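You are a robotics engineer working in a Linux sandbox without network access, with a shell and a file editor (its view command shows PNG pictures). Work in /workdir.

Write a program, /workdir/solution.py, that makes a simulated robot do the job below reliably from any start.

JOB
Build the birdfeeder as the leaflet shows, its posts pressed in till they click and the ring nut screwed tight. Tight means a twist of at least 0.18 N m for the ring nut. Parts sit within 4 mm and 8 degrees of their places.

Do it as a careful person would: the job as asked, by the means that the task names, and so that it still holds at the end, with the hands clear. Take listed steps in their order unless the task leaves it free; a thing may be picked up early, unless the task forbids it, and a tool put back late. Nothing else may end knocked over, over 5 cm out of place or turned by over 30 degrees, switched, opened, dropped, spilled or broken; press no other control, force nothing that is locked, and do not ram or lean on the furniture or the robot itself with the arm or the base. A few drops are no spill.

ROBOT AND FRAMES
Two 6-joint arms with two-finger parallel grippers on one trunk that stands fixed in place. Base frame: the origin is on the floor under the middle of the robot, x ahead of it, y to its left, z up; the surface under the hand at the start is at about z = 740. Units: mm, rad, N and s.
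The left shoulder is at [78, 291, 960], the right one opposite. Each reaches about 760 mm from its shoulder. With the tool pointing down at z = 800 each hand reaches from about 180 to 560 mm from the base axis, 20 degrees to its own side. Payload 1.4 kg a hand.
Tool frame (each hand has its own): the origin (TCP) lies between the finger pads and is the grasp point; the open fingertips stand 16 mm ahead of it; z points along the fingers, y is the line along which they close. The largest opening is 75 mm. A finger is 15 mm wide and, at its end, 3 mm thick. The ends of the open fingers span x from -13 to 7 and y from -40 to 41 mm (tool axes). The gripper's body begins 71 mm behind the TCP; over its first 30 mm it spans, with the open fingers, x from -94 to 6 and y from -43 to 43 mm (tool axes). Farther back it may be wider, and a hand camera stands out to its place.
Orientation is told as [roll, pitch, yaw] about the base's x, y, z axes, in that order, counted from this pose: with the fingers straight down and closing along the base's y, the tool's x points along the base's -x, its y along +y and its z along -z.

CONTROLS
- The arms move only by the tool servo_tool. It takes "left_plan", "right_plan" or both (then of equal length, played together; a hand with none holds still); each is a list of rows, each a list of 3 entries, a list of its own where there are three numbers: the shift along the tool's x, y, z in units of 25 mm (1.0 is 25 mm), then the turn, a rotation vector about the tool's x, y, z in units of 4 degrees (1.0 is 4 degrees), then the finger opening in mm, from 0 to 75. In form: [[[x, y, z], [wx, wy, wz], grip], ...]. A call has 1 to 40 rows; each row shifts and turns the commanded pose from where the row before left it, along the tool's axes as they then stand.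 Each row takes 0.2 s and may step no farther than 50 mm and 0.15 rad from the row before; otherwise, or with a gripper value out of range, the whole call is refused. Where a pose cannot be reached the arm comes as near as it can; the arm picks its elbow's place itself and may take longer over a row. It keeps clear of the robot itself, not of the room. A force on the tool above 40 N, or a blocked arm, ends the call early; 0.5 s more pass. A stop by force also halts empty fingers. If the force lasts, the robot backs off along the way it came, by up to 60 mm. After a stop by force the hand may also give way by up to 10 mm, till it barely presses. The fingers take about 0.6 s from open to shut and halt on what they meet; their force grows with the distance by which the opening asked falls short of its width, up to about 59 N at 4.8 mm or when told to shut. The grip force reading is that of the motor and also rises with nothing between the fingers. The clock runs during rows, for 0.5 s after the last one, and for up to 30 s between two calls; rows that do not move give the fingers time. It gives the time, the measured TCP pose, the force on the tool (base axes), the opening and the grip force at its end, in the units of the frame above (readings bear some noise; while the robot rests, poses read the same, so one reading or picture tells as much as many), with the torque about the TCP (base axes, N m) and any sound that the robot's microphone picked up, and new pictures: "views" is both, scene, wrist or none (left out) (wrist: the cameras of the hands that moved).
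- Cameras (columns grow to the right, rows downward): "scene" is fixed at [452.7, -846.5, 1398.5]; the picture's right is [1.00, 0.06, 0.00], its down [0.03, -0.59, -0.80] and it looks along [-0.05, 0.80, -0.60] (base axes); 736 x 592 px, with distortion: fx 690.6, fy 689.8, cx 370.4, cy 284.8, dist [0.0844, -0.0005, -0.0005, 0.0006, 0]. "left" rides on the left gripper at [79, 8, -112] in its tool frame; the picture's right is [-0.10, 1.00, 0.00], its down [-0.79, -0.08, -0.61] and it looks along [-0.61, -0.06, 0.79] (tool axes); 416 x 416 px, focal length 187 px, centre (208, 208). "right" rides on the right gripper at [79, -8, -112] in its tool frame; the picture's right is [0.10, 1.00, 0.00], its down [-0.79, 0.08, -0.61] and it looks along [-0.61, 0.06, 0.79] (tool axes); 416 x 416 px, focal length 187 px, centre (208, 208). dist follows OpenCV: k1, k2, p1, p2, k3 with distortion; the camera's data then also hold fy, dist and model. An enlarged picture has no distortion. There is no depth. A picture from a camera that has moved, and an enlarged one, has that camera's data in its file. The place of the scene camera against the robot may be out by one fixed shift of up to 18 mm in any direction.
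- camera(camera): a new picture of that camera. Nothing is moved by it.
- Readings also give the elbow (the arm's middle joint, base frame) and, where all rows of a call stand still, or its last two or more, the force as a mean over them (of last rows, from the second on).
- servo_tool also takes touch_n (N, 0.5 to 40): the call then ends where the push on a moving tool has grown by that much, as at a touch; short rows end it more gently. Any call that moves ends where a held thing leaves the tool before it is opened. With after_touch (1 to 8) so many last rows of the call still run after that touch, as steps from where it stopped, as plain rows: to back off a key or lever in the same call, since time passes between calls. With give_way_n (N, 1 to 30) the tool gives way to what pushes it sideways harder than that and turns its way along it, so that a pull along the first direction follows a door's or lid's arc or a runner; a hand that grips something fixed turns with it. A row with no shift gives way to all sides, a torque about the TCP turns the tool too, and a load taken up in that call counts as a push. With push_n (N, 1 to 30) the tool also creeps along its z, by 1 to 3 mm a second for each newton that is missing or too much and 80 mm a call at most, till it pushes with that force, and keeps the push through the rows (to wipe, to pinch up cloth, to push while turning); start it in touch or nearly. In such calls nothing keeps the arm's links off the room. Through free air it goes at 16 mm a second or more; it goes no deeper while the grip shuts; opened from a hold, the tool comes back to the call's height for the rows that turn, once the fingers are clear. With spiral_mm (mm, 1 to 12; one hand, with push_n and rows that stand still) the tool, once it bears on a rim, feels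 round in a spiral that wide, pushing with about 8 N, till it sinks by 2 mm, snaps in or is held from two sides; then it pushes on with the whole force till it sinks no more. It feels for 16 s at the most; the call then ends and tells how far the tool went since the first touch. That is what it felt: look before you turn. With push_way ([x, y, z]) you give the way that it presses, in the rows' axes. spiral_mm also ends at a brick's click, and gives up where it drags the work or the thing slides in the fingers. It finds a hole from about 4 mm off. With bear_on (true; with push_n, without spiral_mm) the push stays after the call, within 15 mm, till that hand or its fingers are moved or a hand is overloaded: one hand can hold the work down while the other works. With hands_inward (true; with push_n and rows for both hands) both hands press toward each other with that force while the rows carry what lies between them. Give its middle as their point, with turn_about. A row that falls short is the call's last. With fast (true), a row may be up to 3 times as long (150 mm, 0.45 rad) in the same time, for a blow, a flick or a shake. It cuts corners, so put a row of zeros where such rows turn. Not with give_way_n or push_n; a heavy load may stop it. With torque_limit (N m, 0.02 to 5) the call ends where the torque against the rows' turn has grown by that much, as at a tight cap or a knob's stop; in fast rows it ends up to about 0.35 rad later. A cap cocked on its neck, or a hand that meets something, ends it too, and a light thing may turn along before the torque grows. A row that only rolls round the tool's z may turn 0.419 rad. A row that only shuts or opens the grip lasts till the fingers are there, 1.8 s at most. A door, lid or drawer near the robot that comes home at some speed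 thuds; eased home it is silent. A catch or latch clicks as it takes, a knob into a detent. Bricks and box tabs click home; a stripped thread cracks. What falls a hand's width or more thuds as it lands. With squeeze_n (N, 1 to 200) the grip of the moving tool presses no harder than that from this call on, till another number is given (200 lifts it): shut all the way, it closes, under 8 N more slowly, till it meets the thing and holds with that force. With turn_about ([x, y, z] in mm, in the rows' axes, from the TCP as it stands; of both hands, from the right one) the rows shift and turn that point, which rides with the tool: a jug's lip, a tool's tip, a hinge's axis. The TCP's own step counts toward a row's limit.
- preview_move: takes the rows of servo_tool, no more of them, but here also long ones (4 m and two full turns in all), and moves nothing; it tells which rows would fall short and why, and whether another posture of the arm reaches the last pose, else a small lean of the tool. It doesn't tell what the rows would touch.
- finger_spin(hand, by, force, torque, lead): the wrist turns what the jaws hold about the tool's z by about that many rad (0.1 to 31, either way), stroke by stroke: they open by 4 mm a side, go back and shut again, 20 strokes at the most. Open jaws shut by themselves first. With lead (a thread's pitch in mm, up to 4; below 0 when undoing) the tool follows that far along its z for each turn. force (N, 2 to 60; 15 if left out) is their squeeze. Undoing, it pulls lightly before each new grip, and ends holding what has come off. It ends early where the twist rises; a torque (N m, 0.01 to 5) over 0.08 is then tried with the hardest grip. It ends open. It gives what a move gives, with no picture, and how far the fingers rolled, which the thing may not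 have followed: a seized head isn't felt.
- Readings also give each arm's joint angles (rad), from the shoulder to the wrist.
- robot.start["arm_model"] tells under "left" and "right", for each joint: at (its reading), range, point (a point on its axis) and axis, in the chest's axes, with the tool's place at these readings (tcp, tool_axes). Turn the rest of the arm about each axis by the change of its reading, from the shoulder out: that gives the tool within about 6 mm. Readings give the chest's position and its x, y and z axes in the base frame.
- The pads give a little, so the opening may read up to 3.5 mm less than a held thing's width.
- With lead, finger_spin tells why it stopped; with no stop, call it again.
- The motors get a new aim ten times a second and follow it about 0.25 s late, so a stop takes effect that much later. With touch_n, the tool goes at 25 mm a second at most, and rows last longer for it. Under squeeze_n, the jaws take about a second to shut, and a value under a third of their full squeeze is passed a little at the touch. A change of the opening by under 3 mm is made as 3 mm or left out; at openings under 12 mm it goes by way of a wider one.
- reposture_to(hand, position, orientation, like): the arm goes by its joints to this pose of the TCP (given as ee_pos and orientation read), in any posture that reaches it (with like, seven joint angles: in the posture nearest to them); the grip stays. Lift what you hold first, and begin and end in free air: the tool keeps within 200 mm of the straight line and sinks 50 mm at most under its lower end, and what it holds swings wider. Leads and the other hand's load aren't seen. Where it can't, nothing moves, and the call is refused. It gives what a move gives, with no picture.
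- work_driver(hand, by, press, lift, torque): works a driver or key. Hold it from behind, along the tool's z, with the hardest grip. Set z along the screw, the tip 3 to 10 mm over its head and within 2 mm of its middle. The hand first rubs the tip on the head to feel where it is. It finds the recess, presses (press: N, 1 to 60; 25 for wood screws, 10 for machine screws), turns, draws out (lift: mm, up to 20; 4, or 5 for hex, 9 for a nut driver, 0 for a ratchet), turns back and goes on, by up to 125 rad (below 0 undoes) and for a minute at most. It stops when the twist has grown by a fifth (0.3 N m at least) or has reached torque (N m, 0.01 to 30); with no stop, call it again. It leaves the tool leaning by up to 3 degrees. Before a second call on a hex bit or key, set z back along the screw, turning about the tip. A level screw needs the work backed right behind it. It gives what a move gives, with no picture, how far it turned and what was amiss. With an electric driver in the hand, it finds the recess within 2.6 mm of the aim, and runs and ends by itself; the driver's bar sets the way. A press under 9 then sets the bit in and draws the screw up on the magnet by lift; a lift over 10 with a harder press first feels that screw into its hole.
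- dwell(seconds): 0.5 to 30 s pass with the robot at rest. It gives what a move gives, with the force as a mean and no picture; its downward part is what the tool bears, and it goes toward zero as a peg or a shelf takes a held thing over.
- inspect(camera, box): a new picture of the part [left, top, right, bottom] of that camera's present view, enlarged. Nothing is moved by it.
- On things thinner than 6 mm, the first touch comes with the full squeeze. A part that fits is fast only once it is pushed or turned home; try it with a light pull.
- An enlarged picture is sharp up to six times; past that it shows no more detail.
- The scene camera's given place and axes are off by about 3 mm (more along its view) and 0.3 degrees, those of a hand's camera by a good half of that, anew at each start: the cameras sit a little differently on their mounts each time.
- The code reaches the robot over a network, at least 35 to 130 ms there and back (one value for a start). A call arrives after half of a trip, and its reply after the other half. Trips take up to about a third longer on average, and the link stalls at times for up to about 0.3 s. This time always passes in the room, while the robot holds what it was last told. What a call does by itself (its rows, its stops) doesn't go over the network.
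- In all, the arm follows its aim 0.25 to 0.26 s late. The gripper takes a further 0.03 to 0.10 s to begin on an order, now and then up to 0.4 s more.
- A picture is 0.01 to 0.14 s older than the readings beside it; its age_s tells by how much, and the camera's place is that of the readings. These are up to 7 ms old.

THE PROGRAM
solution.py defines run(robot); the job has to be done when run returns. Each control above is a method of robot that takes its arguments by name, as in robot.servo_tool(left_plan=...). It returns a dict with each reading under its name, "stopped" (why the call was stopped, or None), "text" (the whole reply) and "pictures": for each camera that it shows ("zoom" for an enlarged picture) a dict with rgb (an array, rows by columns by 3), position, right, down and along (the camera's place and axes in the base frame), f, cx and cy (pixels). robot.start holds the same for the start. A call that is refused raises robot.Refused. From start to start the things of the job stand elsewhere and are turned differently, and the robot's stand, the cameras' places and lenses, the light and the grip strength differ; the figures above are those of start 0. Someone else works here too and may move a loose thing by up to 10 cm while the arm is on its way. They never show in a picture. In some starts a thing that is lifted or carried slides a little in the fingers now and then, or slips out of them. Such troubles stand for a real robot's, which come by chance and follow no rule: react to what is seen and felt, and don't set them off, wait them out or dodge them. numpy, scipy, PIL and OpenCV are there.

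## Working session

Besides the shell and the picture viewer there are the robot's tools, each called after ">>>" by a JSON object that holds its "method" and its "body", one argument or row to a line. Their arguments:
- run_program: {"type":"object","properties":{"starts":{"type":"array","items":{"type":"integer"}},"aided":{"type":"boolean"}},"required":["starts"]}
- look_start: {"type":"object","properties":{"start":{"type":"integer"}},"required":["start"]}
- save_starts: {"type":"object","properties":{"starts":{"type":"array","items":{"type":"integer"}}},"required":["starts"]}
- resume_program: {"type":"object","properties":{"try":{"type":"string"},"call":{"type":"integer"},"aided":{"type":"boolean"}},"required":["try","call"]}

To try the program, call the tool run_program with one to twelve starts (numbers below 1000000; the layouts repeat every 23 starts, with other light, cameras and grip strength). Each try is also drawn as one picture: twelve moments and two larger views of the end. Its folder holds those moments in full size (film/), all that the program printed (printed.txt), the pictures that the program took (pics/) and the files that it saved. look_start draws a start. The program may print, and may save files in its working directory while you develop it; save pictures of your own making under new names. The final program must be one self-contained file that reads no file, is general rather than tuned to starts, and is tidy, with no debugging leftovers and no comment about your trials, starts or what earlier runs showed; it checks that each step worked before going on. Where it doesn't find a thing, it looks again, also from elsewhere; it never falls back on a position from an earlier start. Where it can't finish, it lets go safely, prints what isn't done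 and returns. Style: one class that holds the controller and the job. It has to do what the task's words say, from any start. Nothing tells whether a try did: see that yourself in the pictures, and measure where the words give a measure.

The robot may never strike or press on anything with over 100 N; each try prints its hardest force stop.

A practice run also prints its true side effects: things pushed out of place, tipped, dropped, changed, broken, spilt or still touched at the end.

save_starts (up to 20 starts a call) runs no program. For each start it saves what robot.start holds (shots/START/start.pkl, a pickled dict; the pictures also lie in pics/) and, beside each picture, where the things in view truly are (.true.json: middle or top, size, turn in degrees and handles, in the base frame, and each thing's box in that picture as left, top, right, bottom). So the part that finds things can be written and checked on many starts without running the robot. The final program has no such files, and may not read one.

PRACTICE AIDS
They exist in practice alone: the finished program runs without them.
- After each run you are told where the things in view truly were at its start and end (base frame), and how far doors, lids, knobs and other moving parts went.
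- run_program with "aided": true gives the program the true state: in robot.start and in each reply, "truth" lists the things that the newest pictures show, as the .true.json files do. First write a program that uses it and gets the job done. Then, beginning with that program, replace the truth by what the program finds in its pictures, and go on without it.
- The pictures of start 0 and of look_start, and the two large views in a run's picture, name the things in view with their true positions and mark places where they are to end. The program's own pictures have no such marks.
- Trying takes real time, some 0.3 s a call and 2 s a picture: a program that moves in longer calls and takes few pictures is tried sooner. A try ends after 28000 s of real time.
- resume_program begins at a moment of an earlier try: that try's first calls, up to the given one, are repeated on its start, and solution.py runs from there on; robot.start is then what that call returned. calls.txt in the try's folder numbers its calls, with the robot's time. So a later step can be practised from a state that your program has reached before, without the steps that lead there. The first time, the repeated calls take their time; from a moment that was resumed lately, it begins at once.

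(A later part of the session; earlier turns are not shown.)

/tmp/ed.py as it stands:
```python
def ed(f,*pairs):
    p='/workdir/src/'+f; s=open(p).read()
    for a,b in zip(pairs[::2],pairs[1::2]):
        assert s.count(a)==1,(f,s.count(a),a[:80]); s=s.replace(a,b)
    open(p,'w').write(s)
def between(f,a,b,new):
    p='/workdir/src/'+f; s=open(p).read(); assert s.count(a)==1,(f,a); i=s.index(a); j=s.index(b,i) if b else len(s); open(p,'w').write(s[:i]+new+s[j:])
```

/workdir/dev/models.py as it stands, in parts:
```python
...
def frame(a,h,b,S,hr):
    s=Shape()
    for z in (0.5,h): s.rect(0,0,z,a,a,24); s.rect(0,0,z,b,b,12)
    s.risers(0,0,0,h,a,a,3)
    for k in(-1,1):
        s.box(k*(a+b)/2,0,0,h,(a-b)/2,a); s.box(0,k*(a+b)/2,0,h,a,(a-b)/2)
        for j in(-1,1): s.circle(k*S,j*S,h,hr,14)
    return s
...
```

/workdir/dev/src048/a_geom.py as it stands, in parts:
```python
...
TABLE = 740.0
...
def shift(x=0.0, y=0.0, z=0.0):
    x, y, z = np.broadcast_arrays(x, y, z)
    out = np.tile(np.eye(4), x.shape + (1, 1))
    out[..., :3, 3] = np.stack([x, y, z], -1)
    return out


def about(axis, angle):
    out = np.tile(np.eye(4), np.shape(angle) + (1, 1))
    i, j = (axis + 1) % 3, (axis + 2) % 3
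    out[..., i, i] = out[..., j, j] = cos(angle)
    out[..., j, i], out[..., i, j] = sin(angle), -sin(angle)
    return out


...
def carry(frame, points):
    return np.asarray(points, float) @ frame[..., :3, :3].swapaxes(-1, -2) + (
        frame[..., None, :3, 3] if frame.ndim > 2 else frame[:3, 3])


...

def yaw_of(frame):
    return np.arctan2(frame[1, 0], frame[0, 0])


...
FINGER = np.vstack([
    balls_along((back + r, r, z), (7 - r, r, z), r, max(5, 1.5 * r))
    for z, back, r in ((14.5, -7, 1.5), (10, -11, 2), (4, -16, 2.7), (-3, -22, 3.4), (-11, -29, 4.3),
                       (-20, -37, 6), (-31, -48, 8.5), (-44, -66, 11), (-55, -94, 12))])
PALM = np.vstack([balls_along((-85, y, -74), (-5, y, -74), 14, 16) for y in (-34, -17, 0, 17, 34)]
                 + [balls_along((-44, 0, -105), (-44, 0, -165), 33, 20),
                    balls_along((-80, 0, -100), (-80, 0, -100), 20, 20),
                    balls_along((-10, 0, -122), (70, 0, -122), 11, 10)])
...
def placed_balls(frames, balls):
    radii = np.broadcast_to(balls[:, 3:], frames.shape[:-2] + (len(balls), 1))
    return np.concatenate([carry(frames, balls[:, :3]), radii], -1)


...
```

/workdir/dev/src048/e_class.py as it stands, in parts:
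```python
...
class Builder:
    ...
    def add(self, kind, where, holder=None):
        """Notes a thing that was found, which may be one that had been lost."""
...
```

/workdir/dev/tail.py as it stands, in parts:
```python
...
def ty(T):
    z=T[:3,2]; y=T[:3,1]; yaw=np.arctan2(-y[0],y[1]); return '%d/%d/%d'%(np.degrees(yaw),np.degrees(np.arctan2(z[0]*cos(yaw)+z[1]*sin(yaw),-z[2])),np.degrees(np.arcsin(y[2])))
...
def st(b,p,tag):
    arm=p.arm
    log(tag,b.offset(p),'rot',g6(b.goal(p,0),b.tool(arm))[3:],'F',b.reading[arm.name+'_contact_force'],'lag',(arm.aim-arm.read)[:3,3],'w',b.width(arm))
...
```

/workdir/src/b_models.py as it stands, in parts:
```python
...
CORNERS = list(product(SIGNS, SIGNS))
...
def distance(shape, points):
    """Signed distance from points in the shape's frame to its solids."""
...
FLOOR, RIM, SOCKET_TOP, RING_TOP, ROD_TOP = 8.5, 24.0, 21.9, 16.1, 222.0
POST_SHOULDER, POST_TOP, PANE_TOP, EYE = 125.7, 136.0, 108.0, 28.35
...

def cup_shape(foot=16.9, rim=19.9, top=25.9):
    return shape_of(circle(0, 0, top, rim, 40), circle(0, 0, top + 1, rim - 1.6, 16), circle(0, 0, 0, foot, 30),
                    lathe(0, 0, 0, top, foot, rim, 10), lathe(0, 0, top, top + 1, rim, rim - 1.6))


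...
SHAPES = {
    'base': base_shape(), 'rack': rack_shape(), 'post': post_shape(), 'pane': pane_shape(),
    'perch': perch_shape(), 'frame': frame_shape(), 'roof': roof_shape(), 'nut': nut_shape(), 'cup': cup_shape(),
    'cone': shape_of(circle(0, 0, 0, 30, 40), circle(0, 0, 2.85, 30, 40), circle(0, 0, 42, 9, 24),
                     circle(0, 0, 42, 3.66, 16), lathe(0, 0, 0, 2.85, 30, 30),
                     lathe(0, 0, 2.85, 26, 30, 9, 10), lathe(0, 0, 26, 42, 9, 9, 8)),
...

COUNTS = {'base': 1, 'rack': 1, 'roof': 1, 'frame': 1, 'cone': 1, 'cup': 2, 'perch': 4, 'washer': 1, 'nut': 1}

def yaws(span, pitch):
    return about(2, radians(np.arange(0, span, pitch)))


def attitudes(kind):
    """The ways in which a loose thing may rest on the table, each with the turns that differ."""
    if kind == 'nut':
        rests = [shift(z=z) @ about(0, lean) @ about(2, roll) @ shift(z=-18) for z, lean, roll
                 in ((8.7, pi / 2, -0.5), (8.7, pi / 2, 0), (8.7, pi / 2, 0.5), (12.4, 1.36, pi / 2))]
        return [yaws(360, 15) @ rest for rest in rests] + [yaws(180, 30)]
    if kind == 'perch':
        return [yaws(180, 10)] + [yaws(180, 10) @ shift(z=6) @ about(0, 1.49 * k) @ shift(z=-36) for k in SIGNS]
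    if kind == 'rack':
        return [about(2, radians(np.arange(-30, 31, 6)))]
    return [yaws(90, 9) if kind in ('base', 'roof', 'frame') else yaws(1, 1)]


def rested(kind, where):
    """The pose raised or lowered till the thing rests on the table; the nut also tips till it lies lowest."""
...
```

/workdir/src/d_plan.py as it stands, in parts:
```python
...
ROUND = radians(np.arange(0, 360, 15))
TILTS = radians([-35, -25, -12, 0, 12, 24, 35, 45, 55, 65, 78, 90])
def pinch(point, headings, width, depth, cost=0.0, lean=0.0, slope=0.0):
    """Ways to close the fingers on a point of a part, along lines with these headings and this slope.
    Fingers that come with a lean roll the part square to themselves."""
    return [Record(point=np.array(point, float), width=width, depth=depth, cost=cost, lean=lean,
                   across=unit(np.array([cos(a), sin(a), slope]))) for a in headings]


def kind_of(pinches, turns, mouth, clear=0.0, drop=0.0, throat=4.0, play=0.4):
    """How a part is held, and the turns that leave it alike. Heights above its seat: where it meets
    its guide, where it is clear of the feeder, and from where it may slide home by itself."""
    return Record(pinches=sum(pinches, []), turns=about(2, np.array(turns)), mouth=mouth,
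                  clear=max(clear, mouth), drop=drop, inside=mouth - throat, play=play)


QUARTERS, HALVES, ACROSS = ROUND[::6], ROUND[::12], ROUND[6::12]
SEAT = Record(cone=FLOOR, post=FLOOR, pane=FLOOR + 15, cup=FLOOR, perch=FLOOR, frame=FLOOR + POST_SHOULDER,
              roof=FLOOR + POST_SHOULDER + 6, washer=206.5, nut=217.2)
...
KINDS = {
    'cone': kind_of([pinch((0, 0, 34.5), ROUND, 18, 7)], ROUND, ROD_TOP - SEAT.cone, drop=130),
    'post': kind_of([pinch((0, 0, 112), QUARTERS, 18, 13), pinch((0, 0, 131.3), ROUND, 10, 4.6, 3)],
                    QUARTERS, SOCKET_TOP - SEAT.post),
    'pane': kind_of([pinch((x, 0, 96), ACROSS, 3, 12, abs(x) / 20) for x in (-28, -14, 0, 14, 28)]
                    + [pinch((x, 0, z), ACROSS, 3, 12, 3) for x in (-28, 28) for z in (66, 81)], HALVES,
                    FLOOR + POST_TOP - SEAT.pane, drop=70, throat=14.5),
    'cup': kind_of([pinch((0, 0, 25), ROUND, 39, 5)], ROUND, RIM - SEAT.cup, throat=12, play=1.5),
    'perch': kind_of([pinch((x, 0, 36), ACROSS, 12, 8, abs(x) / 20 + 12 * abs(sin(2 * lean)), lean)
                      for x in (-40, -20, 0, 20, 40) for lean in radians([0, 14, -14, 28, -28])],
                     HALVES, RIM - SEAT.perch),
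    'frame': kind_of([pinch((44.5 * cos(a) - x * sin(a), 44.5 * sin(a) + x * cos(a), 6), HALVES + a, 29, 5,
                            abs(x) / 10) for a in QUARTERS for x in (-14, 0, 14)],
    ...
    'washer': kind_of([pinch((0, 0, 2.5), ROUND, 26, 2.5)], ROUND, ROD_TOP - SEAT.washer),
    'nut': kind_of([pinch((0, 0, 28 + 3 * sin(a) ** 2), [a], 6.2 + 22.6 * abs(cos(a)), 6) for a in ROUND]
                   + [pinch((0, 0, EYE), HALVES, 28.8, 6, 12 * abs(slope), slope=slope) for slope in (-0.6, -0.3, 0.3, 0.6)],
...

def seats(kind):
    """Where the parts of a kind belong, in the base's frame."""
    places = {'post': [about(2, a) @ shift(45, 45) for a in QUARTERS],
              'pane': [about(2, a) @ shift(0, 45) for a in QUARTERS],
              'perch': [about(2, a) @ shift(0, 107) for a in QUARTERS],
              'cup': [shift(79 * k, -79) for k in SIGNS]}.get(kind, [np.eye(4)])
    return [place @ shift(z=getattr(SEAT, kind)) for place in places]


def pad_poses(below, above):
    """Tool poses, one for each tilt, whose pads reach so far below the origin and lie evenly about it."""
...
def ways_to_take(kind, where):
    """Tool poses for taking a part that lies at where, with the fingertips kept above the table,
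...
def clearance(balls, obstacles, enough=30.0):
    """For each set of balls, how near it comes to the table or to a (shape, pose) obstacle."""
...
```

```bash
cd /workdir && cat src/g_nut.py src/h_main.py dev/tail.py dev/x_job.py build.sh
```

```text
    # ------------------------------------------------------------ screwing the nut

    def nut_height(self, arm, nut):
        """Finds anew where the feeder's top is, and how high the nut stands above the washer."""
        seat = np.array([0, 0, WASHER_TOP])
        view = self.look(arm, carry(self.base.pose, [seat + (30 * i, 30 * j, z) for i, j in CORNERS for z in (-40, 25)]))
        found = self.fit_feeder(view, (4, 4, 2, 0.7, 0.7, 3), seat, 8)
        if found.quality < 0.4:
            raise RuntimeError('the roof cannot be made out')
        self.move(self.base, found.pose)
        found = max((locate([view], BARREL, self.base.pose @ shift(z=WASHER_TOP + height), (0.7, 0.7, 2, 1, 1, 0.1),
                            [], np.zeros(3), 1) for height in (0, 3, 6)), key=lambda result: result.count * result.quality)
        if found.quality < 0.5:
            raise RuntimeError('the nut is not on the rod')
        nut.pose = found.pose
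        return (inv(self.base.pose) @ nut.pose)[2, 3] - WASHER_TOP

    def follow(self, arm, joints, **options):
        return self.play(arm, links(arm.plain, np.array(joints))[3], **options)

    def twist(self, arm):
        return self.reading[arm.name + '_torque'][2]

    def rehearse(self, arm, joints):
        """Makes a stroke with open fingers. Returns, along it, the joints' lag and the twist that friction feigns."""
        lags, twists = [np.zeros(6)], []
        for aim in joints:
            self.follow(arm, [aim + lags[-1]])
            lags.append(aim + lags[-1] - self.joints(arm))
            twists.append(self.twist(arm))
        return np.array(lags[1:]), np.array(twists)

    def tighten(self, arm, aims, twists):
        """Turns on step by step with the hardest grip. Returns whether the twist was reached."""
        self.set_fingers(arm, 0)
        felt = [0]
        for aim, friction in zip(aims, twists):
            self.follow(arm, [aim])
            felt.append(self.twist(arm) - friction)
            if min(felt[-2:]) > TWIST:
                return True
        return False

    def screw(self, nut):
        """Screws the nut down and tight, stroke by stroke."""
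        foot = carry(self.base.pose, (0, 0, WASHER_TOP))
        (_, tools), arm = max(((widest_stroke(arm.model, foot, self.obstacles(None, nut)), arm) for arm in self.arms),
                              key=lambda option: option[0][0])
        self.park(self.other(arm))
        arm.opening = STROKE_OPENING
        self.travel(arm, shift(*foot + (0, 0, 40)) @ tools[0])
        self.move(self.base, self.base_seen(arm, np.array([0, 0, WASHER_TOP])))
        self.reach(arm, shift(*nut.pose[:3, 3] + (0, 0, 3)) @ tools[0], 12)
        self.nut_height(arm, nut)
        joints = joints_for(arm.model, shift(*nut.pose[:3, 3]) @ tools)
        lags, twists = self.rehearse(arm, joints)
        newton = np.array([winding(arm.model, aim, nut.pose[:3, 3], (0, 0, -1)) for aim in joints])
        tight = snug = False
        for _ in range(45):
            self.set_fingers(arm, STROKE_OPENING)
            self.follow(arm, joints[norm((joints - self.joints(arm)) * LEVERS, axis=1).argmin()::-1])
            height = self.nut_height(arm, nut)
            if tight:
                break
            joints = joints_for(arm.model, shift(*nut.pose[:3, 3]) @ tools)
            self.follow(arm, (joints + lags)[:2])
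            self.set_fingers(arm, 0, 15)
            if (snug and height < 1.5) or height < 0.2:
                tight = self.tighten(arm, (joints + lags + 7 * newton)[2:], twists[2:])
                self.glide(arm, arm.read, 5)
            else:
                snug = self.follow(arm, (joints + lags + 2 * newton)[2:], torque_limit=0.25)
        self.reach(arm, shift(z=45) @ self.tool(arm), 12)
        if not tight or height > 1.2:
            raise RuntimeError('the nut is not screwed down tight')

    # ------------------------------------------------------------ the whole job

    def vacant(self, kind):
        """The seats for this kind of part that are still empty."""
        taken = [thing.pose[:2, 3] for thing in self.all_of(kind) if thing.holder is self.base]
        return [seat for seat in seats(kind) if all(norm((self.base.pose @ seat)[:2, 3] - spot) > 10 for spot in taken)]

    def choose(self, kind):
        """What to do next with a part of this kind. The far and the awkward seats are filled first, and a part
        is kept back for a seat that it can only be taken to once the other parts are out of the way."""
        loose = [thing for thing in self.all_of(kind) if thing.holder is not self.base]
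        places = [seat @ KINDS[kind].turns for seat in self.vacant(kind)]
        plans = [self.plan(loose, turns, kind) for turns in places]
        kept = [self.plan(loose, turns, kind, without=loose).thing for turns, plan in zip(places, plans) if not plan.thing]
        free = [thing for thing in loose if not any(thing is other for other in kept)]
        for options in [self.plan(free, turns, kind) for turns in places if len(free) < len(loose)], plans:
            if any(plan.thing for plan in options):
                return min((plan for plan in options if plan.thing),
                           key=lambda plan: plan.value - 0.05 * (self.base.pose @ plan.place)[0, 3])
        for thing, turns in product(loose, places):
            plan = self.plan_relay(thing, turns) if thing.holder is None else None
            if plan and plan.thing:
                return plan
        raise RuntimeError('the %s cannot be brought to its place' % kind)

    def replan(self, plan):
        """Chooses anew where the load is to go, now that it is known how it lies in the fingers."""
        kind, grip = plan.thing.kind, plan.thing.grip
        places = np.vstack([seat @ KINDS[kind].turns for seat in self.vacant(kind)])
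        value, release = place_merits(plan.arm.model, grip[None], np.array([plan.width]), self.base.pose @ places,
                                      self.obstacles(), kind)
        if value.max() > -np.inf:
            plan.place, plan.release = places[value.argmax()], release[0, value.argmax()]

    def put_in(self, plan):
        self.line_up(plan)
        clicks = self.clicks
        self.enter(plan)
        self.lower(plan)
        if plan.thing.kind == 'post' and not any(self.press(plan, clicks) for _ in range(3)):
            self.flaws.append('a post did not click')
        self.let_go(plan, self.base)

    def install(self, kind):
        """Takes a part of this kind and brings it to its seat, or to where it can be taken better."""
        if any(arm.load for arm in self.arms):
            self.replan(self.task)
        else:
            lost = [thing for thing in self.things if thing.lost]
            if not self.search(['base', 'rack', kind], lost[0].pose[:2, 3] if lost else (400, 0)):
                raise RuntimeError('a %s cannot be found' % kind)
            self.task = self.choose(kind)
            self.take(self.task)
        (self.set_down if self.task.relay else self.put_in)(self.task)

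    def recover(self):
        """Brings the hands into free air after a step has failed, and notes a load that is gone."""
        for arm in self.arms:
            thing = arm.load
            if thing and not self.holding(self.task):
                thing.pose, thing.lost = rested(thing.kind, self.load_pose(arm)), True
                thing.grip = arm.load = None
            if not arm.load and arm.opening < 1:
                self.set_fingers(arm, opening_for(self.task.width))
            rise = arm.free_height - self.tool(arm)[2, 3]
            if rise > 10:
                self.reach(arm, shift(z=rise) @ self.tool(arm), 10, touch_n=20)

    def persist(self, step, *arguments):
        for self.failures in range(6):
            try:
                return step(*arguments)
            except RuntimeError as trouble:
                print('Setback: %s.' % trouble)
                self.recover()
        raise RuntimeError('too many setbacks')

    def build(self):
        self.persist(self.survey)
        for kind in KINDS:
            while self.vacant(kind):
                self.persist(self.install, kind)
        self.persist(self.screw, self.all_of('nut')[0])
        for arm in self.arms:
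            self.persist(self.park, arm)


def run(robot):
    Builder(robot).build()

# ================= dev =================
import pickle, time, os, traceback, sys
np.set_printoptions(precision=2,suppress=True,linewidth=170)
T0=time.time()
DEV=Record(b=None,proxy=None,views=[],moves=[])
def log(*a):
    with open('log.txt','a') as f: print('[%d %.0fs %.0fw]'%(DEV.proxy.n,DEV.b.reading['t'],time.time()-T0) if DEV.b else '',*a,file=f)
def draw(v,items,scale=1,obstacles=()):
    im=cv2.resize(v.rgb[...,::-1],None,fx=scale,fy=scale,interpolation=cv2.INTER_CUBIC)
    for sh,T in items:
        P,uv,n=samples(v,sh,T,obstacles)
        if not len(P): continue
        d,w=nearest_edges(v,uv,n,2)
        for p,dd,ww in zip((uv+0.5)*scale-0.5,d,w):
            cv2.circle(im,tuple(np.round(p*16).astype(int).tolist()),14,(255,255,0) if abs(dd)<1.2 and ww>0.2 else (255,0,255),-1,cv2.LINE_AA,4)
    return im
def ty(T):
    z=T[:3,2]; y=T[:3,1]; yaw=np.arctan2(-y[0],y[1]); return '%d/%d/%d'%(np.degrees(yaw),np.degrees(np.arctan2(z[0]*cos(yaw)+z[1]*sin(yaw),-z[2])),np.degrees(np.arcsin(y[2])))
def g6(a,b): 
    g=gap(a,b); return np.r_[g[:3],np.degrees(g[3:])]
def p6(T): return np.r_[T[:3,3],np.degrees(turn_of(T))].round(1)
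class Proxy:
    def __init__(s,robot,n=0): s._r=robot; s.n=n; s.start=robot.start; s.Refused=robot.Refused; s.truth=robot.start.get('truth')
    def __getattr__(s,name):
        f=getattr(s._r,name)
        def call(**k):
            s.n+=1; r=f(**k)
            if r.get('truth'): s.truth=r['truth']
            if name not in('inspect','camera'):
                extra=[l for l in r['text'].split('\n') if l.split(':')[0].strip() not in r and l.strip()]
                snd={k2:v for k2,v in r.items() if (not k2.startswith(('left','right','chest','t','pictures')) or 'reach' in k2 or 'slip' in k2 or 'slid' in k2) and v}
                snd={k2:v for k2,v in snd.items() if not k2.startswith(('stopped in','hardest','stops so'))}
                if snd or extra: log('   reply',str(snd)[:260],extra)
                DEV.moves.append(dict(n=s.n,name=name,k=k,aims=[a.aim for a in DEV.b.arms],r={a:b for a,b in r.items() if a not in('pictures','text','truth')}))
            return r
        return call
_fit=fit; _locate=locate
def locate(views,shape,start,spread,obstacles=(),*a,**k):
    r=_locate(views,shape,start,spread,obstacles,*a,**k); kind=([n for n,s in SHAPES.items() if np.allclose(s.low,shape.low)]+['barrel' if shape is BARREL else 'capped' if shape is CAPPED_CROWN else 'crown'])[0]; who=sys._getframe(1).f_code.co_name
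    if who not in('<genexpr>','<listcomp>'):
        log('  fit',who,kind,'q%.2f'%r.quality,r.count,g6(start,r.pose)); [keep(v,kind,shape,r,obstacles,who,i) for i,v in enumerate(views)]
    return r
def keep(v,kind,shape,r,obstacles,who,i=0):
    os.makedirs('v',exist_ok=True); name='v/%04d_%s_%s_%d'%(DEV.proxy.n,who,kind,i)
    while os.path.exists(name+'.jpg'): name+='b'
    cv2.imwrite(name+'.jpg',draw(v,[(shape,r.pose)],1,obstacles))
    pickle.dump(dict(png=cv2.imencode('.png',v.rgb)[1],f=v.f,centre=v.centre,camera=v.camera,balls=v.balls,pose=r.pose,quality=r.quality,count=r.count,kind=kind,things=[(t.kind,t.pose) for t in DEV.b.things if t.grip is None],obstacles=[([n for n,s in SHAPES.items() if s is o][0],w) for o,w in obstacles if any(s is o for s in SHAPES.values())]),open(name+'.pkl','wb'))
def checkpoint(tag=''):
    b=DEV.b; os.makedirs('state',exist_ok=True); log('CHECKPOINT',tag)
    pickle.dump(({k:v for k,v in b.__dict__.items() if k not in('robot','reading')},{k:v for k,v in b.reading.items() if k!='pictures'},DEV.proxy.start),open('state/%d.pkl'%DEV.proxy.n,'wb'))
    pickle.dump(DEV.moves,open('moves.pkl','wb'))
    print(DEV.proxy.n,b.reading['t'],*b.reading['left_ee_pos'],*b.reading['right_ee_pos'],file=open('state/index.txt','a'))
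def begin(robot):
    DEV.proxy=Proxy(robot)
    if robot.start['t']>0.01:
        def far(l):
            v=[float(x) for x in l.split()[1:]]; return abs(v[0]-robot.start['t'])+norm(np.r_[robot.start['left_ee_pos'],robot.start['right_ee_pos']]-v[1:])
        import glob
        _,folder,n=min(((far(l),f.split('/')[3],l.split()[0]) for f in sorted(glob.glob('/workdir/runs/*/state/index.txt'))[::-1] for l in open(f)),key=lambda x:x[0])
        state,reading,start=pickle.load(open('/workdir/runs/%s/state/%s.pkl'%(folder,n),'rb'))
        b=Builder.__new__(Builder); b.__dict__.update(state); b.robot=DEV.proxy; b.reading={**reading,**{k:v for k,v in robot.start.items() if k in reading}}; DEV.proxy.start=start; DEV.proxy.n=int(n); DEV.b=b
        log('resumed',folder,n,reading['t'],[g6(pose(reading[a.name+'_ee_pos']),pose(b.reading[a.name+'_ee_pos']))[:3] for a in b.arms])
        return b,True
    DEV.b=Builder(DEV.proxy); return DEV.b,False
def wrap(name,after=None):
    f=getattr(Builder,name)
    def g(self,*a,**k):
        log(name,*[getattr(x,'name',None) or getattr(x,'kind',None) or (x if isinstance(x,(str,int,float)) or (isinstance(x,list) and len(x) and isinstance(x[0],str)) else p6(x) if getattr(x,'shape',0)==(4,4) else '') for x in a])
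        try: r=f(self,*a,**k)
        except RuntimeError as e: log(name,'RAISED',e); raise
        if after: after(self,r,*a)
        return r
    setattr(Builder,name,g)
_identify=Builder.identify
def identify(self,arm,kind,rough):
    got=[]; global fit; f=fit
    def spy(*a,**k): r=_fit(*a,**k); got.append((r,a[0][0])); return r
    fit=spy
    try: r=_identify(self,arm,kind,rough)
    finally: fit=f
    if got:
        x,v=max(got,key=lambda g:g[0].count*g[0].quality**2+1000*hasattr(g[0],'score')); keep(v,kind,FULL_RACK if kind=='rack' else SHAPES[kind],x,self.standing(),'id')
        log('  identify',kind,'OK' if r else 'no','s%.2f/%.2f q%.2f'%(rough[0].score,getattr(x,'score',-1),x.quality),x.count,p6(x.pose))
    else: log('  identify',kind,'nothing',p6(rough[0].pose))
    return r
Builder.identify=identify
for name in ('scan','search','calibrate','refind'): wrap(name)
NO_REFIND=True

def after_plan(b,r,*a):
    if r.value==-np.inf: return log('  no plan')
    log('  plan',r.arm.name,'v%.1f'%r.value,r.thing.pose[:2,3],ty(r.thing.pose@r.pick),'->',r.place[:2,3],ty(b.base.pose@r.place@r.grip),'rel',r.release,'grip',r.grip[:3,3])
wrap('plan',after_plan)
wrap('take',lambda b,r,p:log('  held',b.width(p.arm),g6(inv(p.grip),inv(p.thing.grip))))
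wrap('line_up',lambda b,r,p:log('  offset',b.offset(p)))

def st(b,p,tag):
    arm=p.arm
    log(tag,b.offset(p),'rot',g6(b.goal(p,0),b.tool(arm))[3:],'F',b.reading[arm.name+'_contact_force'],'lag',(arm.aim-arm.read)[:3,3],'w',b.width(arm))
def spy(name):
    f=getattr(Builder,name)
    def g(self,arm,*a,**k):
        r=f(self,arm,*a,**k); p=getattr(self,'p',None)
        if p and p.arm is arm and arm.load is p.thing and norm(self.offset(p)[:2])<30: st(self,p,'    '+name+'<'+sys._getframe(1).f_code.co_name)
        return r
    setattr(Builder,name,g)
for name in ('creep','glide','step'): spy(name)
for name in ('enter','lower','press','let_go','set_down'): wrap(name,lambda b,r,*p:log('  ->',r))
wrap('watch',lambda b,r,p,g:log('  eye',(b.base.pose@p.eye)[:3,3]-(b.base.pose@p.place)[:3,3],ty(b.tool(b.other(p.arm)))))
wrap('measure_load',lambda b,r,p:st(b,p,'  seen %s'%r))
def placed(b,r,p,holder):
    kind=p.thing.kind; thing=p.thing
    if holder:
        for arm in ([p.arm]+([b.other(p.arm)] if p.eye is not None else [])):
            pts=carry(thing.pose,np.vstack(hulls(SHAPES[kind]))); pts=np.vstack([pts+14*np.array(c) for c in product(SIGNS,repeat=3)])
            v=b.look(arm,pts); obs=[o for o in b.standing(thing)]
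            if arm is not p.arm: v.camera=b.base.pose@p.eye
            r=_locate([v],SHAPES[kind],thing.pose,(2,2,2,1,1,1),obs,SHAPES[kind].middle,3)
            log('  placed',kind,'own' if arm is p.arm else 'side','q%.2f'%r.quality,r.count,g6(thing.pose,r.pose)); keep(v,kind,SHAPES[kind],r,obs,'placed')
    checkpoint('placed '+kind)
_ti=Builder.install
def install(b,kind):
    b.p=None; return _ti(b,kind)
Builder.install=install
_take=Builder.take
def take(b,p): b.p=p; return _take(b,p)
Builder.take=take
wrap('let_go',placed); wrap('line_up',lambda b,r,p:checkpoint('lined '+p.thing.kind)); wrap('install'); wrap('screw'); wrap('plan_relay')
_rec=Builder.recover
def recover(b):
    checkpoint('trouble'); b.trouble=getattr(b,'trouble',0)+1
    for a in b.arms: b.look(a)
    log('TROUBLE',[(t['name'],t['centre'],t.get('tilt')) for t in DEV.proxy.truth or [] if b.task and b.task.thing.kind in t['name']]); _rec(b)
Builder.recover=recover
wrap('nut_height',lambda b,r,*a:log('  h %.2f'%r))
def run(robot):
    b,resumed=begin(robot)
    try:
        if not resumed: b.persist(b.survey); checkpoint('survey')
        for kind in KINDS:
            while b.vacant(kind): b.persist(b.install,kind)
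        b.persist(b.screw,b.all_of('nut')[0])
        for arm in b.arms: b.persist(b.park,arm)
        log('DONE'); print('DONE')
    except Exception: log(traceback.format_exc()); print('EXC'); checkpoint('exc')
#!/bin/bash
# build.sh [experiment]  -> solution.py
cd /workdir
if [ -z "$1" ]; then cat src/[a-z]_*.py > solution.py; else cat src/[a-z]_*.py dev/tail.py dev/x_$1.py > solution.py; fi
python3 -m py_compile solution.py && wc -l solution.py
```

```bash
cd /workdir && cat dev/ed.py && cp -r src dev/src_pre11 && cat > /tmp/e1.py <<'EOF'
exec(open('/workdir/dev/ed.py').read())
# ---- models
ed('b_models.py', "def cup_shape(foot=16.9, rim=19.9, top=25.9):", "def cup_shape(foot=16.6, rim=19.6, top=25.6):",
   "COUNTS = {'base': 1, 'rack': 1, 'roof': 1, 'frame': 1, 'cone': 1, 'cup': 2, 'perch': 4, 'washer': 1, 'nut': 1}",
   "COUNTS = dict(base=1, rack=1, roof=1, frame=1, cone=1, cup=2, perch=4, washer=1, nut=1, post=4)",
   "    if kind == 'rack':\n        return [about(2, radians(np.arange(-30, 31, 6)))]",
   "    if kind == 'post':\n        return [yaws(90, 15), yaws(360, 10) @ shift(z=8.85) @ about(0, pi / 2) @ shift(z=-68)]\n"
   "    if kind == 'rack':\n        return [about(2, radians(np.arange(-30, 31, 6)))]")
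ed('a_geom.py', "def yaw_of(frame):", '''def padded(points, margin):
    """The corners of a cube round each of the points."""
    return (points[:, None] + margin * np.array(list(product((-1, 1), repeat=3)))).reshape(-1, 3)


def yaw_of(frame):''')
# ---- planning
ed('d_plan.py',
   "'cup': kind_of([pinch((0, 0, 25), ROUND, 39, 5)], ROUND, RIM - SEAT.cup, throat=12, play=1.5),",
   "'cup': kind_of([pinch((0, 0, 25), ROUND, 39, 9), pinch((0, 0, 25), ROUND, 39, 6, 2)],\n                   ROUND, RIM - SEAT.cup, throat=12, play=1.5),",
   """                      for x in (-40, -20, 0, 20, 40) for lean in radians([0, 14, -14, 28, -28])],
""", """                      for x in (-40, -20, 0, 20, 40) for lean in radians([0, 14, -14, 28, -28])]
                     + [pinch((15 * i, 0, 36), [0], 12, 5.2, slope=1e3 * j) for i, j in CORNERS],
""")
between('d_plan.py', "    'nut': kind_of(", "}\n\n\ndef seats", """    'nut': kind_of([pinch((0, 0, 6), ROUND, 17.7, 6.5), pinch((0, 0, EYE + 3), ACROSS, 6.2, 9)],
                   ROUND, ROD_TOP - SEAT.nut, throat=3, play=1.5),
""")
EOF
sed -n 1,30p dev/ed.py >/dev/null; python3 - <<'EOF'
import re
print(open('/workdir/feas.sh').read())
print(open('/workdir/dev/st.py').read())
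print(open('/workdir/dev/off.py').read())
EOF
```

```text
def ed(f,*pairs):
    p='/workdir/src/'+f; s=open(p).read()
    for a,b in zip(pairs[::2],pairs[1::2]):
        assert s.count(a)==1,(f,s.count(a),a[:80]); s=s.replace(a,b)
    open(p,'w').write(s)
def between(f,a,b,new):
    p='/workdir/src/'+f; s=open(p).read(); assert s.count(a)==1,(f,a); i=s.index(a); j=s.index(b,i) if b else len(s); open(p,'w').write(s[:i]+new+s[j:])
export OMP_NUM_THREADS=1; (python3 dev/feas.py 0 1 2 3 4 5 > /tmp/f1.txt &  python3 dev/feas.py 6 7 8 9 10 11 > /tmp/f2.txt; wait); cat /tmp/f1.txt /tmp/f2.txt | cut -d'|' -f$1 | cut -c1-330

exec(open('/workdir/dev/off.py').read())
exec(compile(''.join(open(f).read() for f in sorted(glob.glob('/workdir/src/[e-z]_*.py'))),'class','exec'))
def load(run,n):
    state,reading,start=pickle.load(open('/workdir/runs/%s/state/%s.pkl'%(run,n),'rb'))
    b=Builder.__new__(Builder); b.__dict__.update(state); b.reading=reading; b.robot=Record(start=start); return b

import sys,json,glob,time,pickle
for f in sorted(glob.glob('/workdir/src/[a-d]_*.py')): exec(compile(open(f).read(),f,'exec'))
SIDE={'left':1,'right':-1}
np.set_printoptions(precision=2,suppress=True,linewidth=170)
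def truth(k):
    T={}
    for f in sorted(glob.glob(f'/workdir/shots/{k}/pics/*.true.json')):
        for t in json.load(open(f))['things']: T[(t['name'],tuple(t['centre']))]=t
    return from_truth(T.values())
def from_truth(L):
    W=[]
    for t in L:
        kind=t['name'].split()[-1]; x,y,_=t['centre']; a=radians(t['yaw'])
        if kind=='post':
            rack=shift(x,y,TABLE)@about(2,a+pi/2)@shift(0,-105); W.append(('rack',rack))
            for kk in RACK_PLACES: W+=[(kk,rack@p) for p in RACK_PLACES[kk]]
        elif kind!='pane' and kind in SHAPES: W.append((kind,shift(x,y,TABLE)@about(2,a)))
    return W
def ty(T):
    z=T[:3,2]; y=T[:3,1]; yaw=np.arctan2(-y[0],y[1]); return '%d/%d'%(np.degrees(yaw),np.degrees(np.arctan2(z[0]*cos(yaw)+z[1]*sin(yaw),-z[2])))
def draw(v,items,scale=2,obstacles=()):
    im=cv2.resize(v.rgb[...,::-1],None,fx=scale,fy=scale,interpolation=cv2.INTER_CUBIC)
    for sh,T in items:
        P,uv,n=samples(v,sh,T,obstacles)
        if not len(P): continue
        d,w=nearest_edges(v,uv,n,2)
        for p,dd,ww in zip((uv+0.5)*scale-0.5,d,w):
            cv2.circle(im,tuple(np.round(p*16).astype(int).tolist()),18,(255,255,0) if abs(dd)<1.2 and ww>0.2 else (255,0,255),-1,cv2.LINE_AA,4)
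    return im
def campose(p):
    T=np.eye(4); T[:3,:3]=Rotation.from_matrix(np.array([p['right'],p['down'],p['along']],float).T).as_matrix(); T[:3,3]=p['position']; return T
def toolpose(r,h):
    T=np.eye(4); T[:3,:3]=Rotation.from_euler('xyz',r[h+'_orientation']).as_matrix(); T[:3,3]=r[h+'_ee_pos']; return T@about(1,pi)
sys.path.insert(0,'/workdir'); from mont import mont
NOB=np.zeros((0,4))
def start_views(k):
    s=pickle.load(open(f'/workdir/shots/{k}/start.pkl','rb')); out=[]
    for h in SIDE:
        p=s['pictures'][h]; v=view_of(p,campose(p),placed_balls(toolpose(s,h),hand_balls(SIDE[h],75))); v.hand=h; v.mount=inv(toolpose(s,h))@v.camera; v.k=k
        v.truth=json.load(open(f'/workdir/shots/{k}/pics/000_{h}.true.json'))['things']; out.append(v)
    return out
SHOTS=sorted(int(f.split('/')[-1]) for f in glob.glob('/workdir/shots/*'))
def bundle(fn,par,obs,free=None,iters=3,reach=2.5,spread=(50,50,50,30,30,30),sd=5):
    """obs: list of [views,T]; refines dims and poses"""
    par=dict(par); keys=free or list(par); p0=np.array([par[k] for k in keys],float); T0=[o[1] for o in obs]; Wp=1/np.r_[spread[:3],radians(spread[3:])]
    for it in range(iters):
        sh=fn(**par); data=[]
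        for k,(vs,T) in enumerate(obs):
            for v in vs:
                P,uv,n=samples(v,sh,T)
                if len(P)<3: continue
                allp=outline(sh,carry(inv(T),v.camera[:3,3]))[0]; idx=norm(P[:,None]-allp,axis=2).argmin(1)
                d,w=nearest_edges(v,uv,n,reach); data.append((k,v,idx,uv+d[:,None]*n,n,w))
        def res(p,xs):
            s=fn(**{**par,**dict(zip(keys,p))}); out=[]
            for k,v,idx,tg,n,w in data:
                T=nudged(obs[k][1],xs[k],obs[k][1][:3,3]); P=outline(s,carry(inv(T),v.camera[:3,3]))[0][idx]
                out.append(((tg-pixels(v,carry(T,P)))*n).sum(1))
            return np.concatenate(out)
        p=np.array([par[k] for k in keys],float); xs=np.zeros((len(obs),6)); W=np.concatenate([d[5] for d in data]); own=np.concatenate([[d[0]]*len(d[2]) for d in data])
        for inner in range(3):
            r=res(p,xs); J=np.zeros((len(r),len(p)+6*len(obs)))
            for i in range(len(p)):
                q=p.copy(); q[i]+=1e-3; J[:,i]=(res(q,xs)-r)/1e-3
            for i in range(6):
                x=xs.copy(); x[:,i]+=1e-4; J[np.arange(len(r)),len(p)+6*own+i]=(res(p,x)-r)/1e-4
            w=W/(1+(r/(reach*0.3))**2)**2; pr=np.r_[np.full(len(p),1/sd**2),np.tile(Wp**2,len(obs))]; dev=np.r_[p-p0,np.ravel([gap(a,o[1])+x for a,o,x in zip(T0,obs,xs)])]
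            H=J.T@(J*w[:,None])+np.diag(pr); dx=-np.linalg.solve(H,J.T@(w*r)+pr*dev); p+=dx[:len(p)]; xs+=dx[len(p):].reshape(-1,6)
        par.update(zip(keys,p))
        for k in range(len(obs)): obs[k][1]=nudged(obs[k][1],xs[k],obs[k][1][:3,3])
    e=np.sqrt(np.diag(inv(H)))[:len(p)]*0.4
    print('rms %.2f in %.2f'%(np.sqrt((w*r*r).sum()/w.sum()),(np.abs(r)<1).mean()),' '.join('%s=%.2f(%.2f)'%(k,par[k],x) for k,x in zip(keys,e)))
    return par
def loadv(d,camera=None,balls=NOB):
    v=view_of(dict(rgb=cv2.imdecode(d['png'],1),f=d['f'],cx=d['centre'][0]+.5,cy=d['centre'][1]+.5),d['camera'] if camera is None else camera,balls); v.__dict__.update({k:x for k,x in d.items() if k not in('png','camera','f','centre','balls')}); return v
def saved(pattern,minq=0,minn=0):
    out=[]
    for f in sorted(glob.glob('/workdir/runs/'+pattern+'.pkl')):
        d=pickle.load(open(f,'rb'))
        if d['quality']>=minq and d['count']>=minn: v=loadv(d,balls=d['balls']); v.file=f; out.append(v)
    return out
def crop(v,sh,T,size=380,obstacles=()):
    uv=pixels(v,carry(T,np.vstack(hulls(sh)))).clip(0,len(v.rgb)); c=(uv.min(0)+uv.max(0))/2; half=np.ptp(uv,axis=0).max()/2+8; s=size/2/half
    M=np.array([[s,0,size/2-s*c[0]],[0,s,size/2-s*c[1]]]); im=cv2.warpAffine(v.rgb[...,::-1],M,(size,size),flags=cv2.INTER_CUBIC)
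    P,uv,n=samples(v,sh,T,obstacles)
    if not len(P): return im
    d,w=nearest_edges(v,uv,n,2)
    for p,dd,ww in zip(uv*s+M[:,2],d,w): cv2.circle(im,tuple(np.round(p*16).astype(int).tolist()),16,(255,255,0) if abs(dd)<1.2 and ww>0.2 else (255,0,255),-1,cv2.LINE_AA,4)
    return im
def refit(kind,fn,par,V,free=None,spread=(8,8,3,1,1,8),n=4,**k):
    o=[]
    for v in V:
        r=fit([v],fn(**par),v.pose,spread,search=6,reaches=FAR); o.append([[v],r.pose])
    par=bundle(fn,par,o,free,spread=spread,**k); print([round(fit(x[0],fn(**par),x[1],spread).quality,2) for x in o])
    return [crop(x[0][0],fn(**par),x[1]) for x in o[:n]]
def scatter(sets,xl,yl,size=250):
    im=np.full((size,size,3),255,np.uint8); f=lambda x,y:(int((x/xl+1)*size/2),int((1-y/yl)*size/2))
    for g in np.arange(-100,101,10): cv2.line(im,f(g,-yl),f(g,yl),(0,0,0) if g==0 else (220,)*3); cv2.line(im,f(-xl,g),f(xl,g),(0,0,0) if g==0 else (220,)*3)
    for (X,Y),c in zip(sets,((255,0,0),(0,0,255),(0,150,0))):
        for x,y in zip(X,Y): cv2.circle(im,f(x,y),2,c,-1)
    return cv2.copyMakeBorder(im,2,2,2,2,0)
def pairs(kind,runs='*',minq=0.6,every=1):
    o=[]
    for f in sorted(glob.glob('/workdir/runs/%s/v/*measure_load_%s_0.pkl'%(runs,kind)))[::every]:
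        a,b=(pickle.load(open(x,'rb')) for x in (f,f.replace('_0.pkl','_1.pkl')))
        if a['quality']>=minq: o.append([[loadv(x,balls=x['balls']) for x in (a,b)],a['pose']])
    return o
def pic(f):
    d=json.load(open(f[:-4]+'.json')); d['rgb']=cv2.imread(f)[...,::-1].copy(); return view_of(d,campose(d),NOB)
```

```bash
cd /workdir && cat >> /tmp/e1.py <<'EOF'
between('d_plan.py', "def ways_to_take(", "def clearance(", '''def ways_to_take(kind, where):
    """Tool poses for taking a part that lies at where, with the fingertips kept above the table and nothing
    between the fingers but the pinched place, and the grips that come of them; both in the part's frame."""
    rows = []
    for way in KINDS[kind].pinches:
        point, across = carry(where, way.point), where[:3, :3] @ way.across
        if abs(across[2]) < 0.135:
            tools = pad_poses(min(way.depth, point[2] - TABLE - 0.8), way.depth)
            square_on = inv(where) @ shift(*point) @ about(2, np.arctan2(-across[0], across[1]))
            shut = placed_balls(square_on @ tools, finger_balls(way.width + 3))
            room = (distance(SHAPES[kind], shut[..., :3].reshape(-1, 3)).reshape(len(tools), -1) - shut[..., 3]).min(1)
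            rows += [(square_on @ about(0, way.lean) @ tool, square_on @ tool, way.width, way.cost + abs(tilt - 0.15) * 2)
                     for tool, tilt in zip(tools[room > 0], TILTS[room > 0])]
    return Record(**{name: np.array([row[k] for row in rows]).reshape(-1, *size) for k, (name, size)
                     in enumerate((('picks', (4, 4)), ('grips', (4, 4)), ('widths', ()), ('costs', ())))})


''')
between('a_geom.py', "def hand_balls(", "def placed_balls(", '''def finger_balls(opening):
    finger = FINGER + (0, opening / 2, 0, 0)
    return np.vstack([finger, finger * (1, -1, 1, 1)])


def hand_balls(side, opening):
    return np.vstack([finger_balls(opening), PALM, [(86, 8 * side, -121, 21)]])


''')
EOF
python3 /tmp/e1.py && cat > /tmp/t1.py <<'EOF'
exec(open('/workdir/dev/off.py').read())
def count(kind,where):
    n=sum(abs((where[:3,:3]@w.across)[2])<0.135 for w in KINDS[kind].pinches)*12
    t=time.time(); w=ways_to_take(kind,where); 
    tl={}
    for p,wd in zip(w.picks,w.widths):
        T=where@p; z=T[:3,2]; y=T[:3,1]; yaw=np.arctan2(-y[0],y[1]); tl.setdefault((wd,int(round(np.degrees(yaw)))) if kind=='nut' else wd,set()).add(int(round(np.degrees(np.arctan2(z[0]*cos(yaw)+z[1]*sin(yaw),-z[2])))))
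    print(kind,n,len(w.picks),'%.2fs'%(time.time()-t),{k:sorted(v) for k,v in list(tl.items())[:4]})
for kind in KINDS:
    if kind=='nut': continue
    count(kind,shift(400,0,TABLE+(4 if kind in('post','pane','perch') else 0)))
for a in attitudes('nut'): count('nut',rested('nut',shift(400,0,TABLE)@a[0]))
count('perch',rested('perch',shift(400,0,TABLE)@attitudes('perch')[1][0]))
count('post',rested('post',shift(400,0,TABLE)@attitudes('post')[1][0]))
EOF
python3 /tmp/t1.py; cat dev/feas.py
```

```text
cone 288 288 0.02s {np.int64(18): [-35, -25, -12, 0, 12, 24, 35, 45, 55, 65, 78, 90]}
post 336 336 0.02s {np.int64(18): [-35, -25, -12, 0, 12, 24, 35, 45, 55, 65, 78, 90], np.int64(10): [-35, -25, -12, 0, 12, 24, 35, 45, 55, 65, 78, 90]}
pane 216 216 0.01s {np.int64(3): [-35, -25, -12, 0, 12, 24, 35, 45, 55, 65, 78, 90]}
cup 576 432 0.03s {np.int64(39): [-35, -25, -12, 0, 12, 24, 35, 45, 55, 65, 90]}
perch 600 600 0.04s {np.int64(12): [-38, -36, -35, -28, -26, -25, -14, -12, 0, 12, 14, 24, 25, 27, 35, 36, 38, 45, 46, 49, 55, 56, 58, 65, 66, 68, 78, 79, 90]}
frame 288 200 0.02s {np.int64(29): [-25, -12, 0, 12, 24, 35, 45, 55, 65, 78]}
roof 288 288 0.02s {np.int64(29): [-35, -25, -12, 0, 12, 24, 35, 45, 55, 65, 78, 90]}
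washer 288 288 0.01s {np.int64(26): [-35, -25, -12, 0, 12, 24, 35, 45, 55, 65, 78, 90]}
nut 24 18 0.00s {(np.float64(17.7), -90): [12, 24, 35, 45, 55, 65, 78, 90], (np.float64(17.7), 90): [-35, -25, -12, 0, 12, 24, 35, 45, 55, 65]}
nut 24 21 0.00s {(np.float64(17.7), -90): [-12, 0, 12, 24, 35, 45, 55, 65, 78, 90], (np.float64(17.7), 90): [-35, -25, -12, 0, 12, 24, 35, 45, 55, 65, 78]}
nut 24 18 0.00s {(np.float64(17.7), 90): [-35, -25, -12, 0, 12, 24, 35, 45, 55, 65], (np.float64(17.7), -90): [12, 24, 35, 45, 55, 65, 78, 90]}
nut 48 42 0.01s {(np.float64(17.7), 90): [-35, -25, -12, 0, 12, 24, 35, 45, 55, 65, 78, 90], (np.float64(17.7), -90): [-35, -25, -12, 0, 12, 24, 35, 45, 55, 65, 78, 90], (np.float64(6.2), 90): [12, 24, 35, 45, 55, 65, 78, 90], (np.float64(6.2), -90): [-35, -25, -12, 0, 12, 24, 35, 45, 55, 65]}
nut 312 144 0.04s {(np.float64(17.7), -30): [-35, -25, -12, 0, 12, 24, 35, 45, 55, 65, 78, 90], (np.float64(17.7), -15): [-35, -25, -12, 0, 12, 24, 35, 45, 55, 65, 78, 90], (np.float64(17.7), 0): [-35, -25, -12, 0, 12, 24, 35, 45, 55, 65, 78, 90], (np.float64(17.7), 15): [-35, -25, -12, 0, 12, 24, 35, 45, 55, 65, 78, 90]}
perch 48 40 0.00s {np.int64(12): [-35, -25, -12, 0, 12, 24, 35, 45, 55, 65, 78]}
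post 48 24 0.00s {np.int64(18): [-35, -25, -12, 0, 12, 24, 35, 45, 55, 65, 78, 90]}
exec(open('/workdir/dev/st.py').read())
def make(k):
    b=Builder.__new__(Builder); b.things=[]; b.failures=0; b.random=np.random.default_rng(0)
    b.arms=[Record(name=n,side=s,model=arm_model(s),plain=arm_model(s),load=None) for n,s in SIDE.items()]
    for kind,T in sorted(truth(k),key=lambda x:x[0]!='base'):
        if kind not in('post','pane'): b.add(kind,T)
    return b
def dry(b,kinds=KINDS):
    out=[]
    for kind in kinds:
        o=kind; t0=time.time()
        while b.vacant(kind) and any(t.holder is not b.base for t in b.all_of(kind)):
            try: p=b.choose(kind)
            except RuntimeError as e: o+=' FAIL'; break
            o+=' %s%s%d'%('R' if p.relay else '',p.arm.name[0],p.value)
            p.thing.pose,p.thing.holder=b.base.pose@p.place,None if p.relay else b.base
        out.append(o+' (%.0fs)'%(time.time()-t0))
    return ' | '.join(out)
if __name__=='__main__':
    for k in map(int,sys.argv[1:]):
        b=make(k); print(k,dry(b),'stroke',[len(widest_stroke(a.model,carry(b.base.pose,(0,0,WASHER_TOP)),b.obstacles())[1]) for a in b.arms],flush=True)
```

```bash
cd /workdir && cat > /tmp/t2.py <<'EOF'
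exec(open('/workdir/dev/st.py').read())
a,bb=np.meshgrid(np.linspace(0,2*pi,90),np.linspace(0,2*pi,24)); r=11.63+3.2*cos(bb)
ring=np.c_[(r*cos(a)).ravel(),(3.2*sin(bb)).ravel(),(EYE+r*sin(a)).ravel()]
poly=np.float32([(6,15.5),(-7.3,15.5),(-44,-28),(6,-50)])
for k in (0,1,3):
    where=rested('nut',shift(400,0,TABLE)@attitudes('nut')[k][0]); w=ways_to_take('nut',where)
    for p,wd in zip(w.picks,w.widths):
        if wd<10: continue
        t=ty(where@p)
        if not -30<int(t.split('/')[1])<50: continue
        q=carry(inv(p),ring); q=q[np.abs(q[:,1])>8.85]
        room=min((-cv2.pointPolygonTest(poly,(float(x),float(z)),True) for x,_,z in q),default=99)
        ax=carry(inv(p),np.c_[np.zeros(144),np.zeros(144),np.arange(144)/10]); on=(ax[:,0]>-6)&(ax[:,0]<7)&(ax[:,2]<16)&(ax[:,2]>-6)
        print(k,t,'ring %.1f'%room,'contact',np.flatnonzero(on)[[0,-1]]/10,'low %.1f'%carry(p,[(6,0,15.5),(-7.3,0,15.5)])[:,2].min(),end=' | ')
    print()
EOF
python3 /tmp/t2.py
```

```text
0 -90/11 ring -1.5 contact [ 0. 13.] low 2.0 | 0 -90/24 ring 0.3 contact [ 0.1 14.2] low 3.6 | 0 -90/35 ring 1.1 contact [ 0.3 14. ] low 5.3 | 0 -90/45 ring 1.1 contact [ 0.4 13.3] low 7.2 | 0 90/-24 ring 4.4 contact [ 0.  14.3] low 1.6 | 0 90/-11 ring 4.6 contact [ 0. 13.] low -0.2 | 0 90/0 ring 5.9 contact [ 0.  12.3] low -1.9 | 0 90/11 ring 5.2 contact [ 0.  12.2] low -3.0 | 0 90/24 ring 4.1 contact [ 0.  11.9] low -3.8 | 0 90/35 ring 2.9 contact [ 0.  11.7] low -4.2 | 0 90/45 ring 1.6 contact [ 0.  11.6] low -4.6 | 
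1 -90/-11 ring -1.3 contact [ 0.  12.1] low 0.1 | 1 -90/0 ring -0.9 contact [ 0.  12.7] low 2.0 | 1 -90/12 ring 0.6 contact [ 0.  13.5] low 3.3 | 1 -90/24 ring 1.4 contact [ 0.  13.9] low 4.8 | 1 -90/35 ring 3.0 contact [ 0.  12.3] low 6.5 | 1 -90/45 ring 3.8 contact [ 0.  12.1] low 8.3 | 1 90/-24 ring 2.9 contact [ 0.  13.7] low 3.1 | 1 90/-11 ring 3.5 contact [ 0.  13.5] low 1.2 | 1 90/0 ring 4.9 contact [ 0.  12.5] low -0.5 | 1 90/11 ring 5.5 contact [ 0.  12.1] low -2.2 | 1 90/24 ring 5.8 contact [ 0.  11.6] low -3.5 | 1 90/35 ring 5.7 contact [ 0.  11.1] low -4.4 | 1 90/45 ring 5.5 contact [ 0.  10.7] low -5.2 | 
3 90/-24 ring 99.0 contact [ 0.4 13.8] low 0.5 | 3 90/-11 ring 99.0 contact [ 0.  12.8] low -1.2 | 3 90/0 ring 99.0 contact [ 0.  12.4] low -2.8 | 3 90/11 ring 99.0 contact [ 0.  12.5] low -3.4 | 3 90/24 ring 99.0 contact [ 0.  12.6] low -3.6 | 3 90/35 ring 99.0 contact [ 0.  12.7] low -3.7 | 3 90/45 ring 99.0 contact [ 0.  12.9] low -3.7 | 3 -90/-24 ring 99.0 contact [ 0.  12.6] low -1.7 | 3 -90/-11 ring 99.0 contact [ 0.  12.5] low -1.3 | 3 -90/0 ring 99.0 contact [ 0.  12.7] low -0.3 | 3 -90/12 ring 99.0 contact [ 0.  12.8] low 1.1 | 3 -90/24 ring 99.0 contact [ 0.4 13.7] low 2.7 | 3 -90/35 ring 99.0 contact [ 0.8 14.3] low 4.3 | 3 -90/45 ring 99.0 contact [ 1.2 14.3] low 6.2 | 
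```

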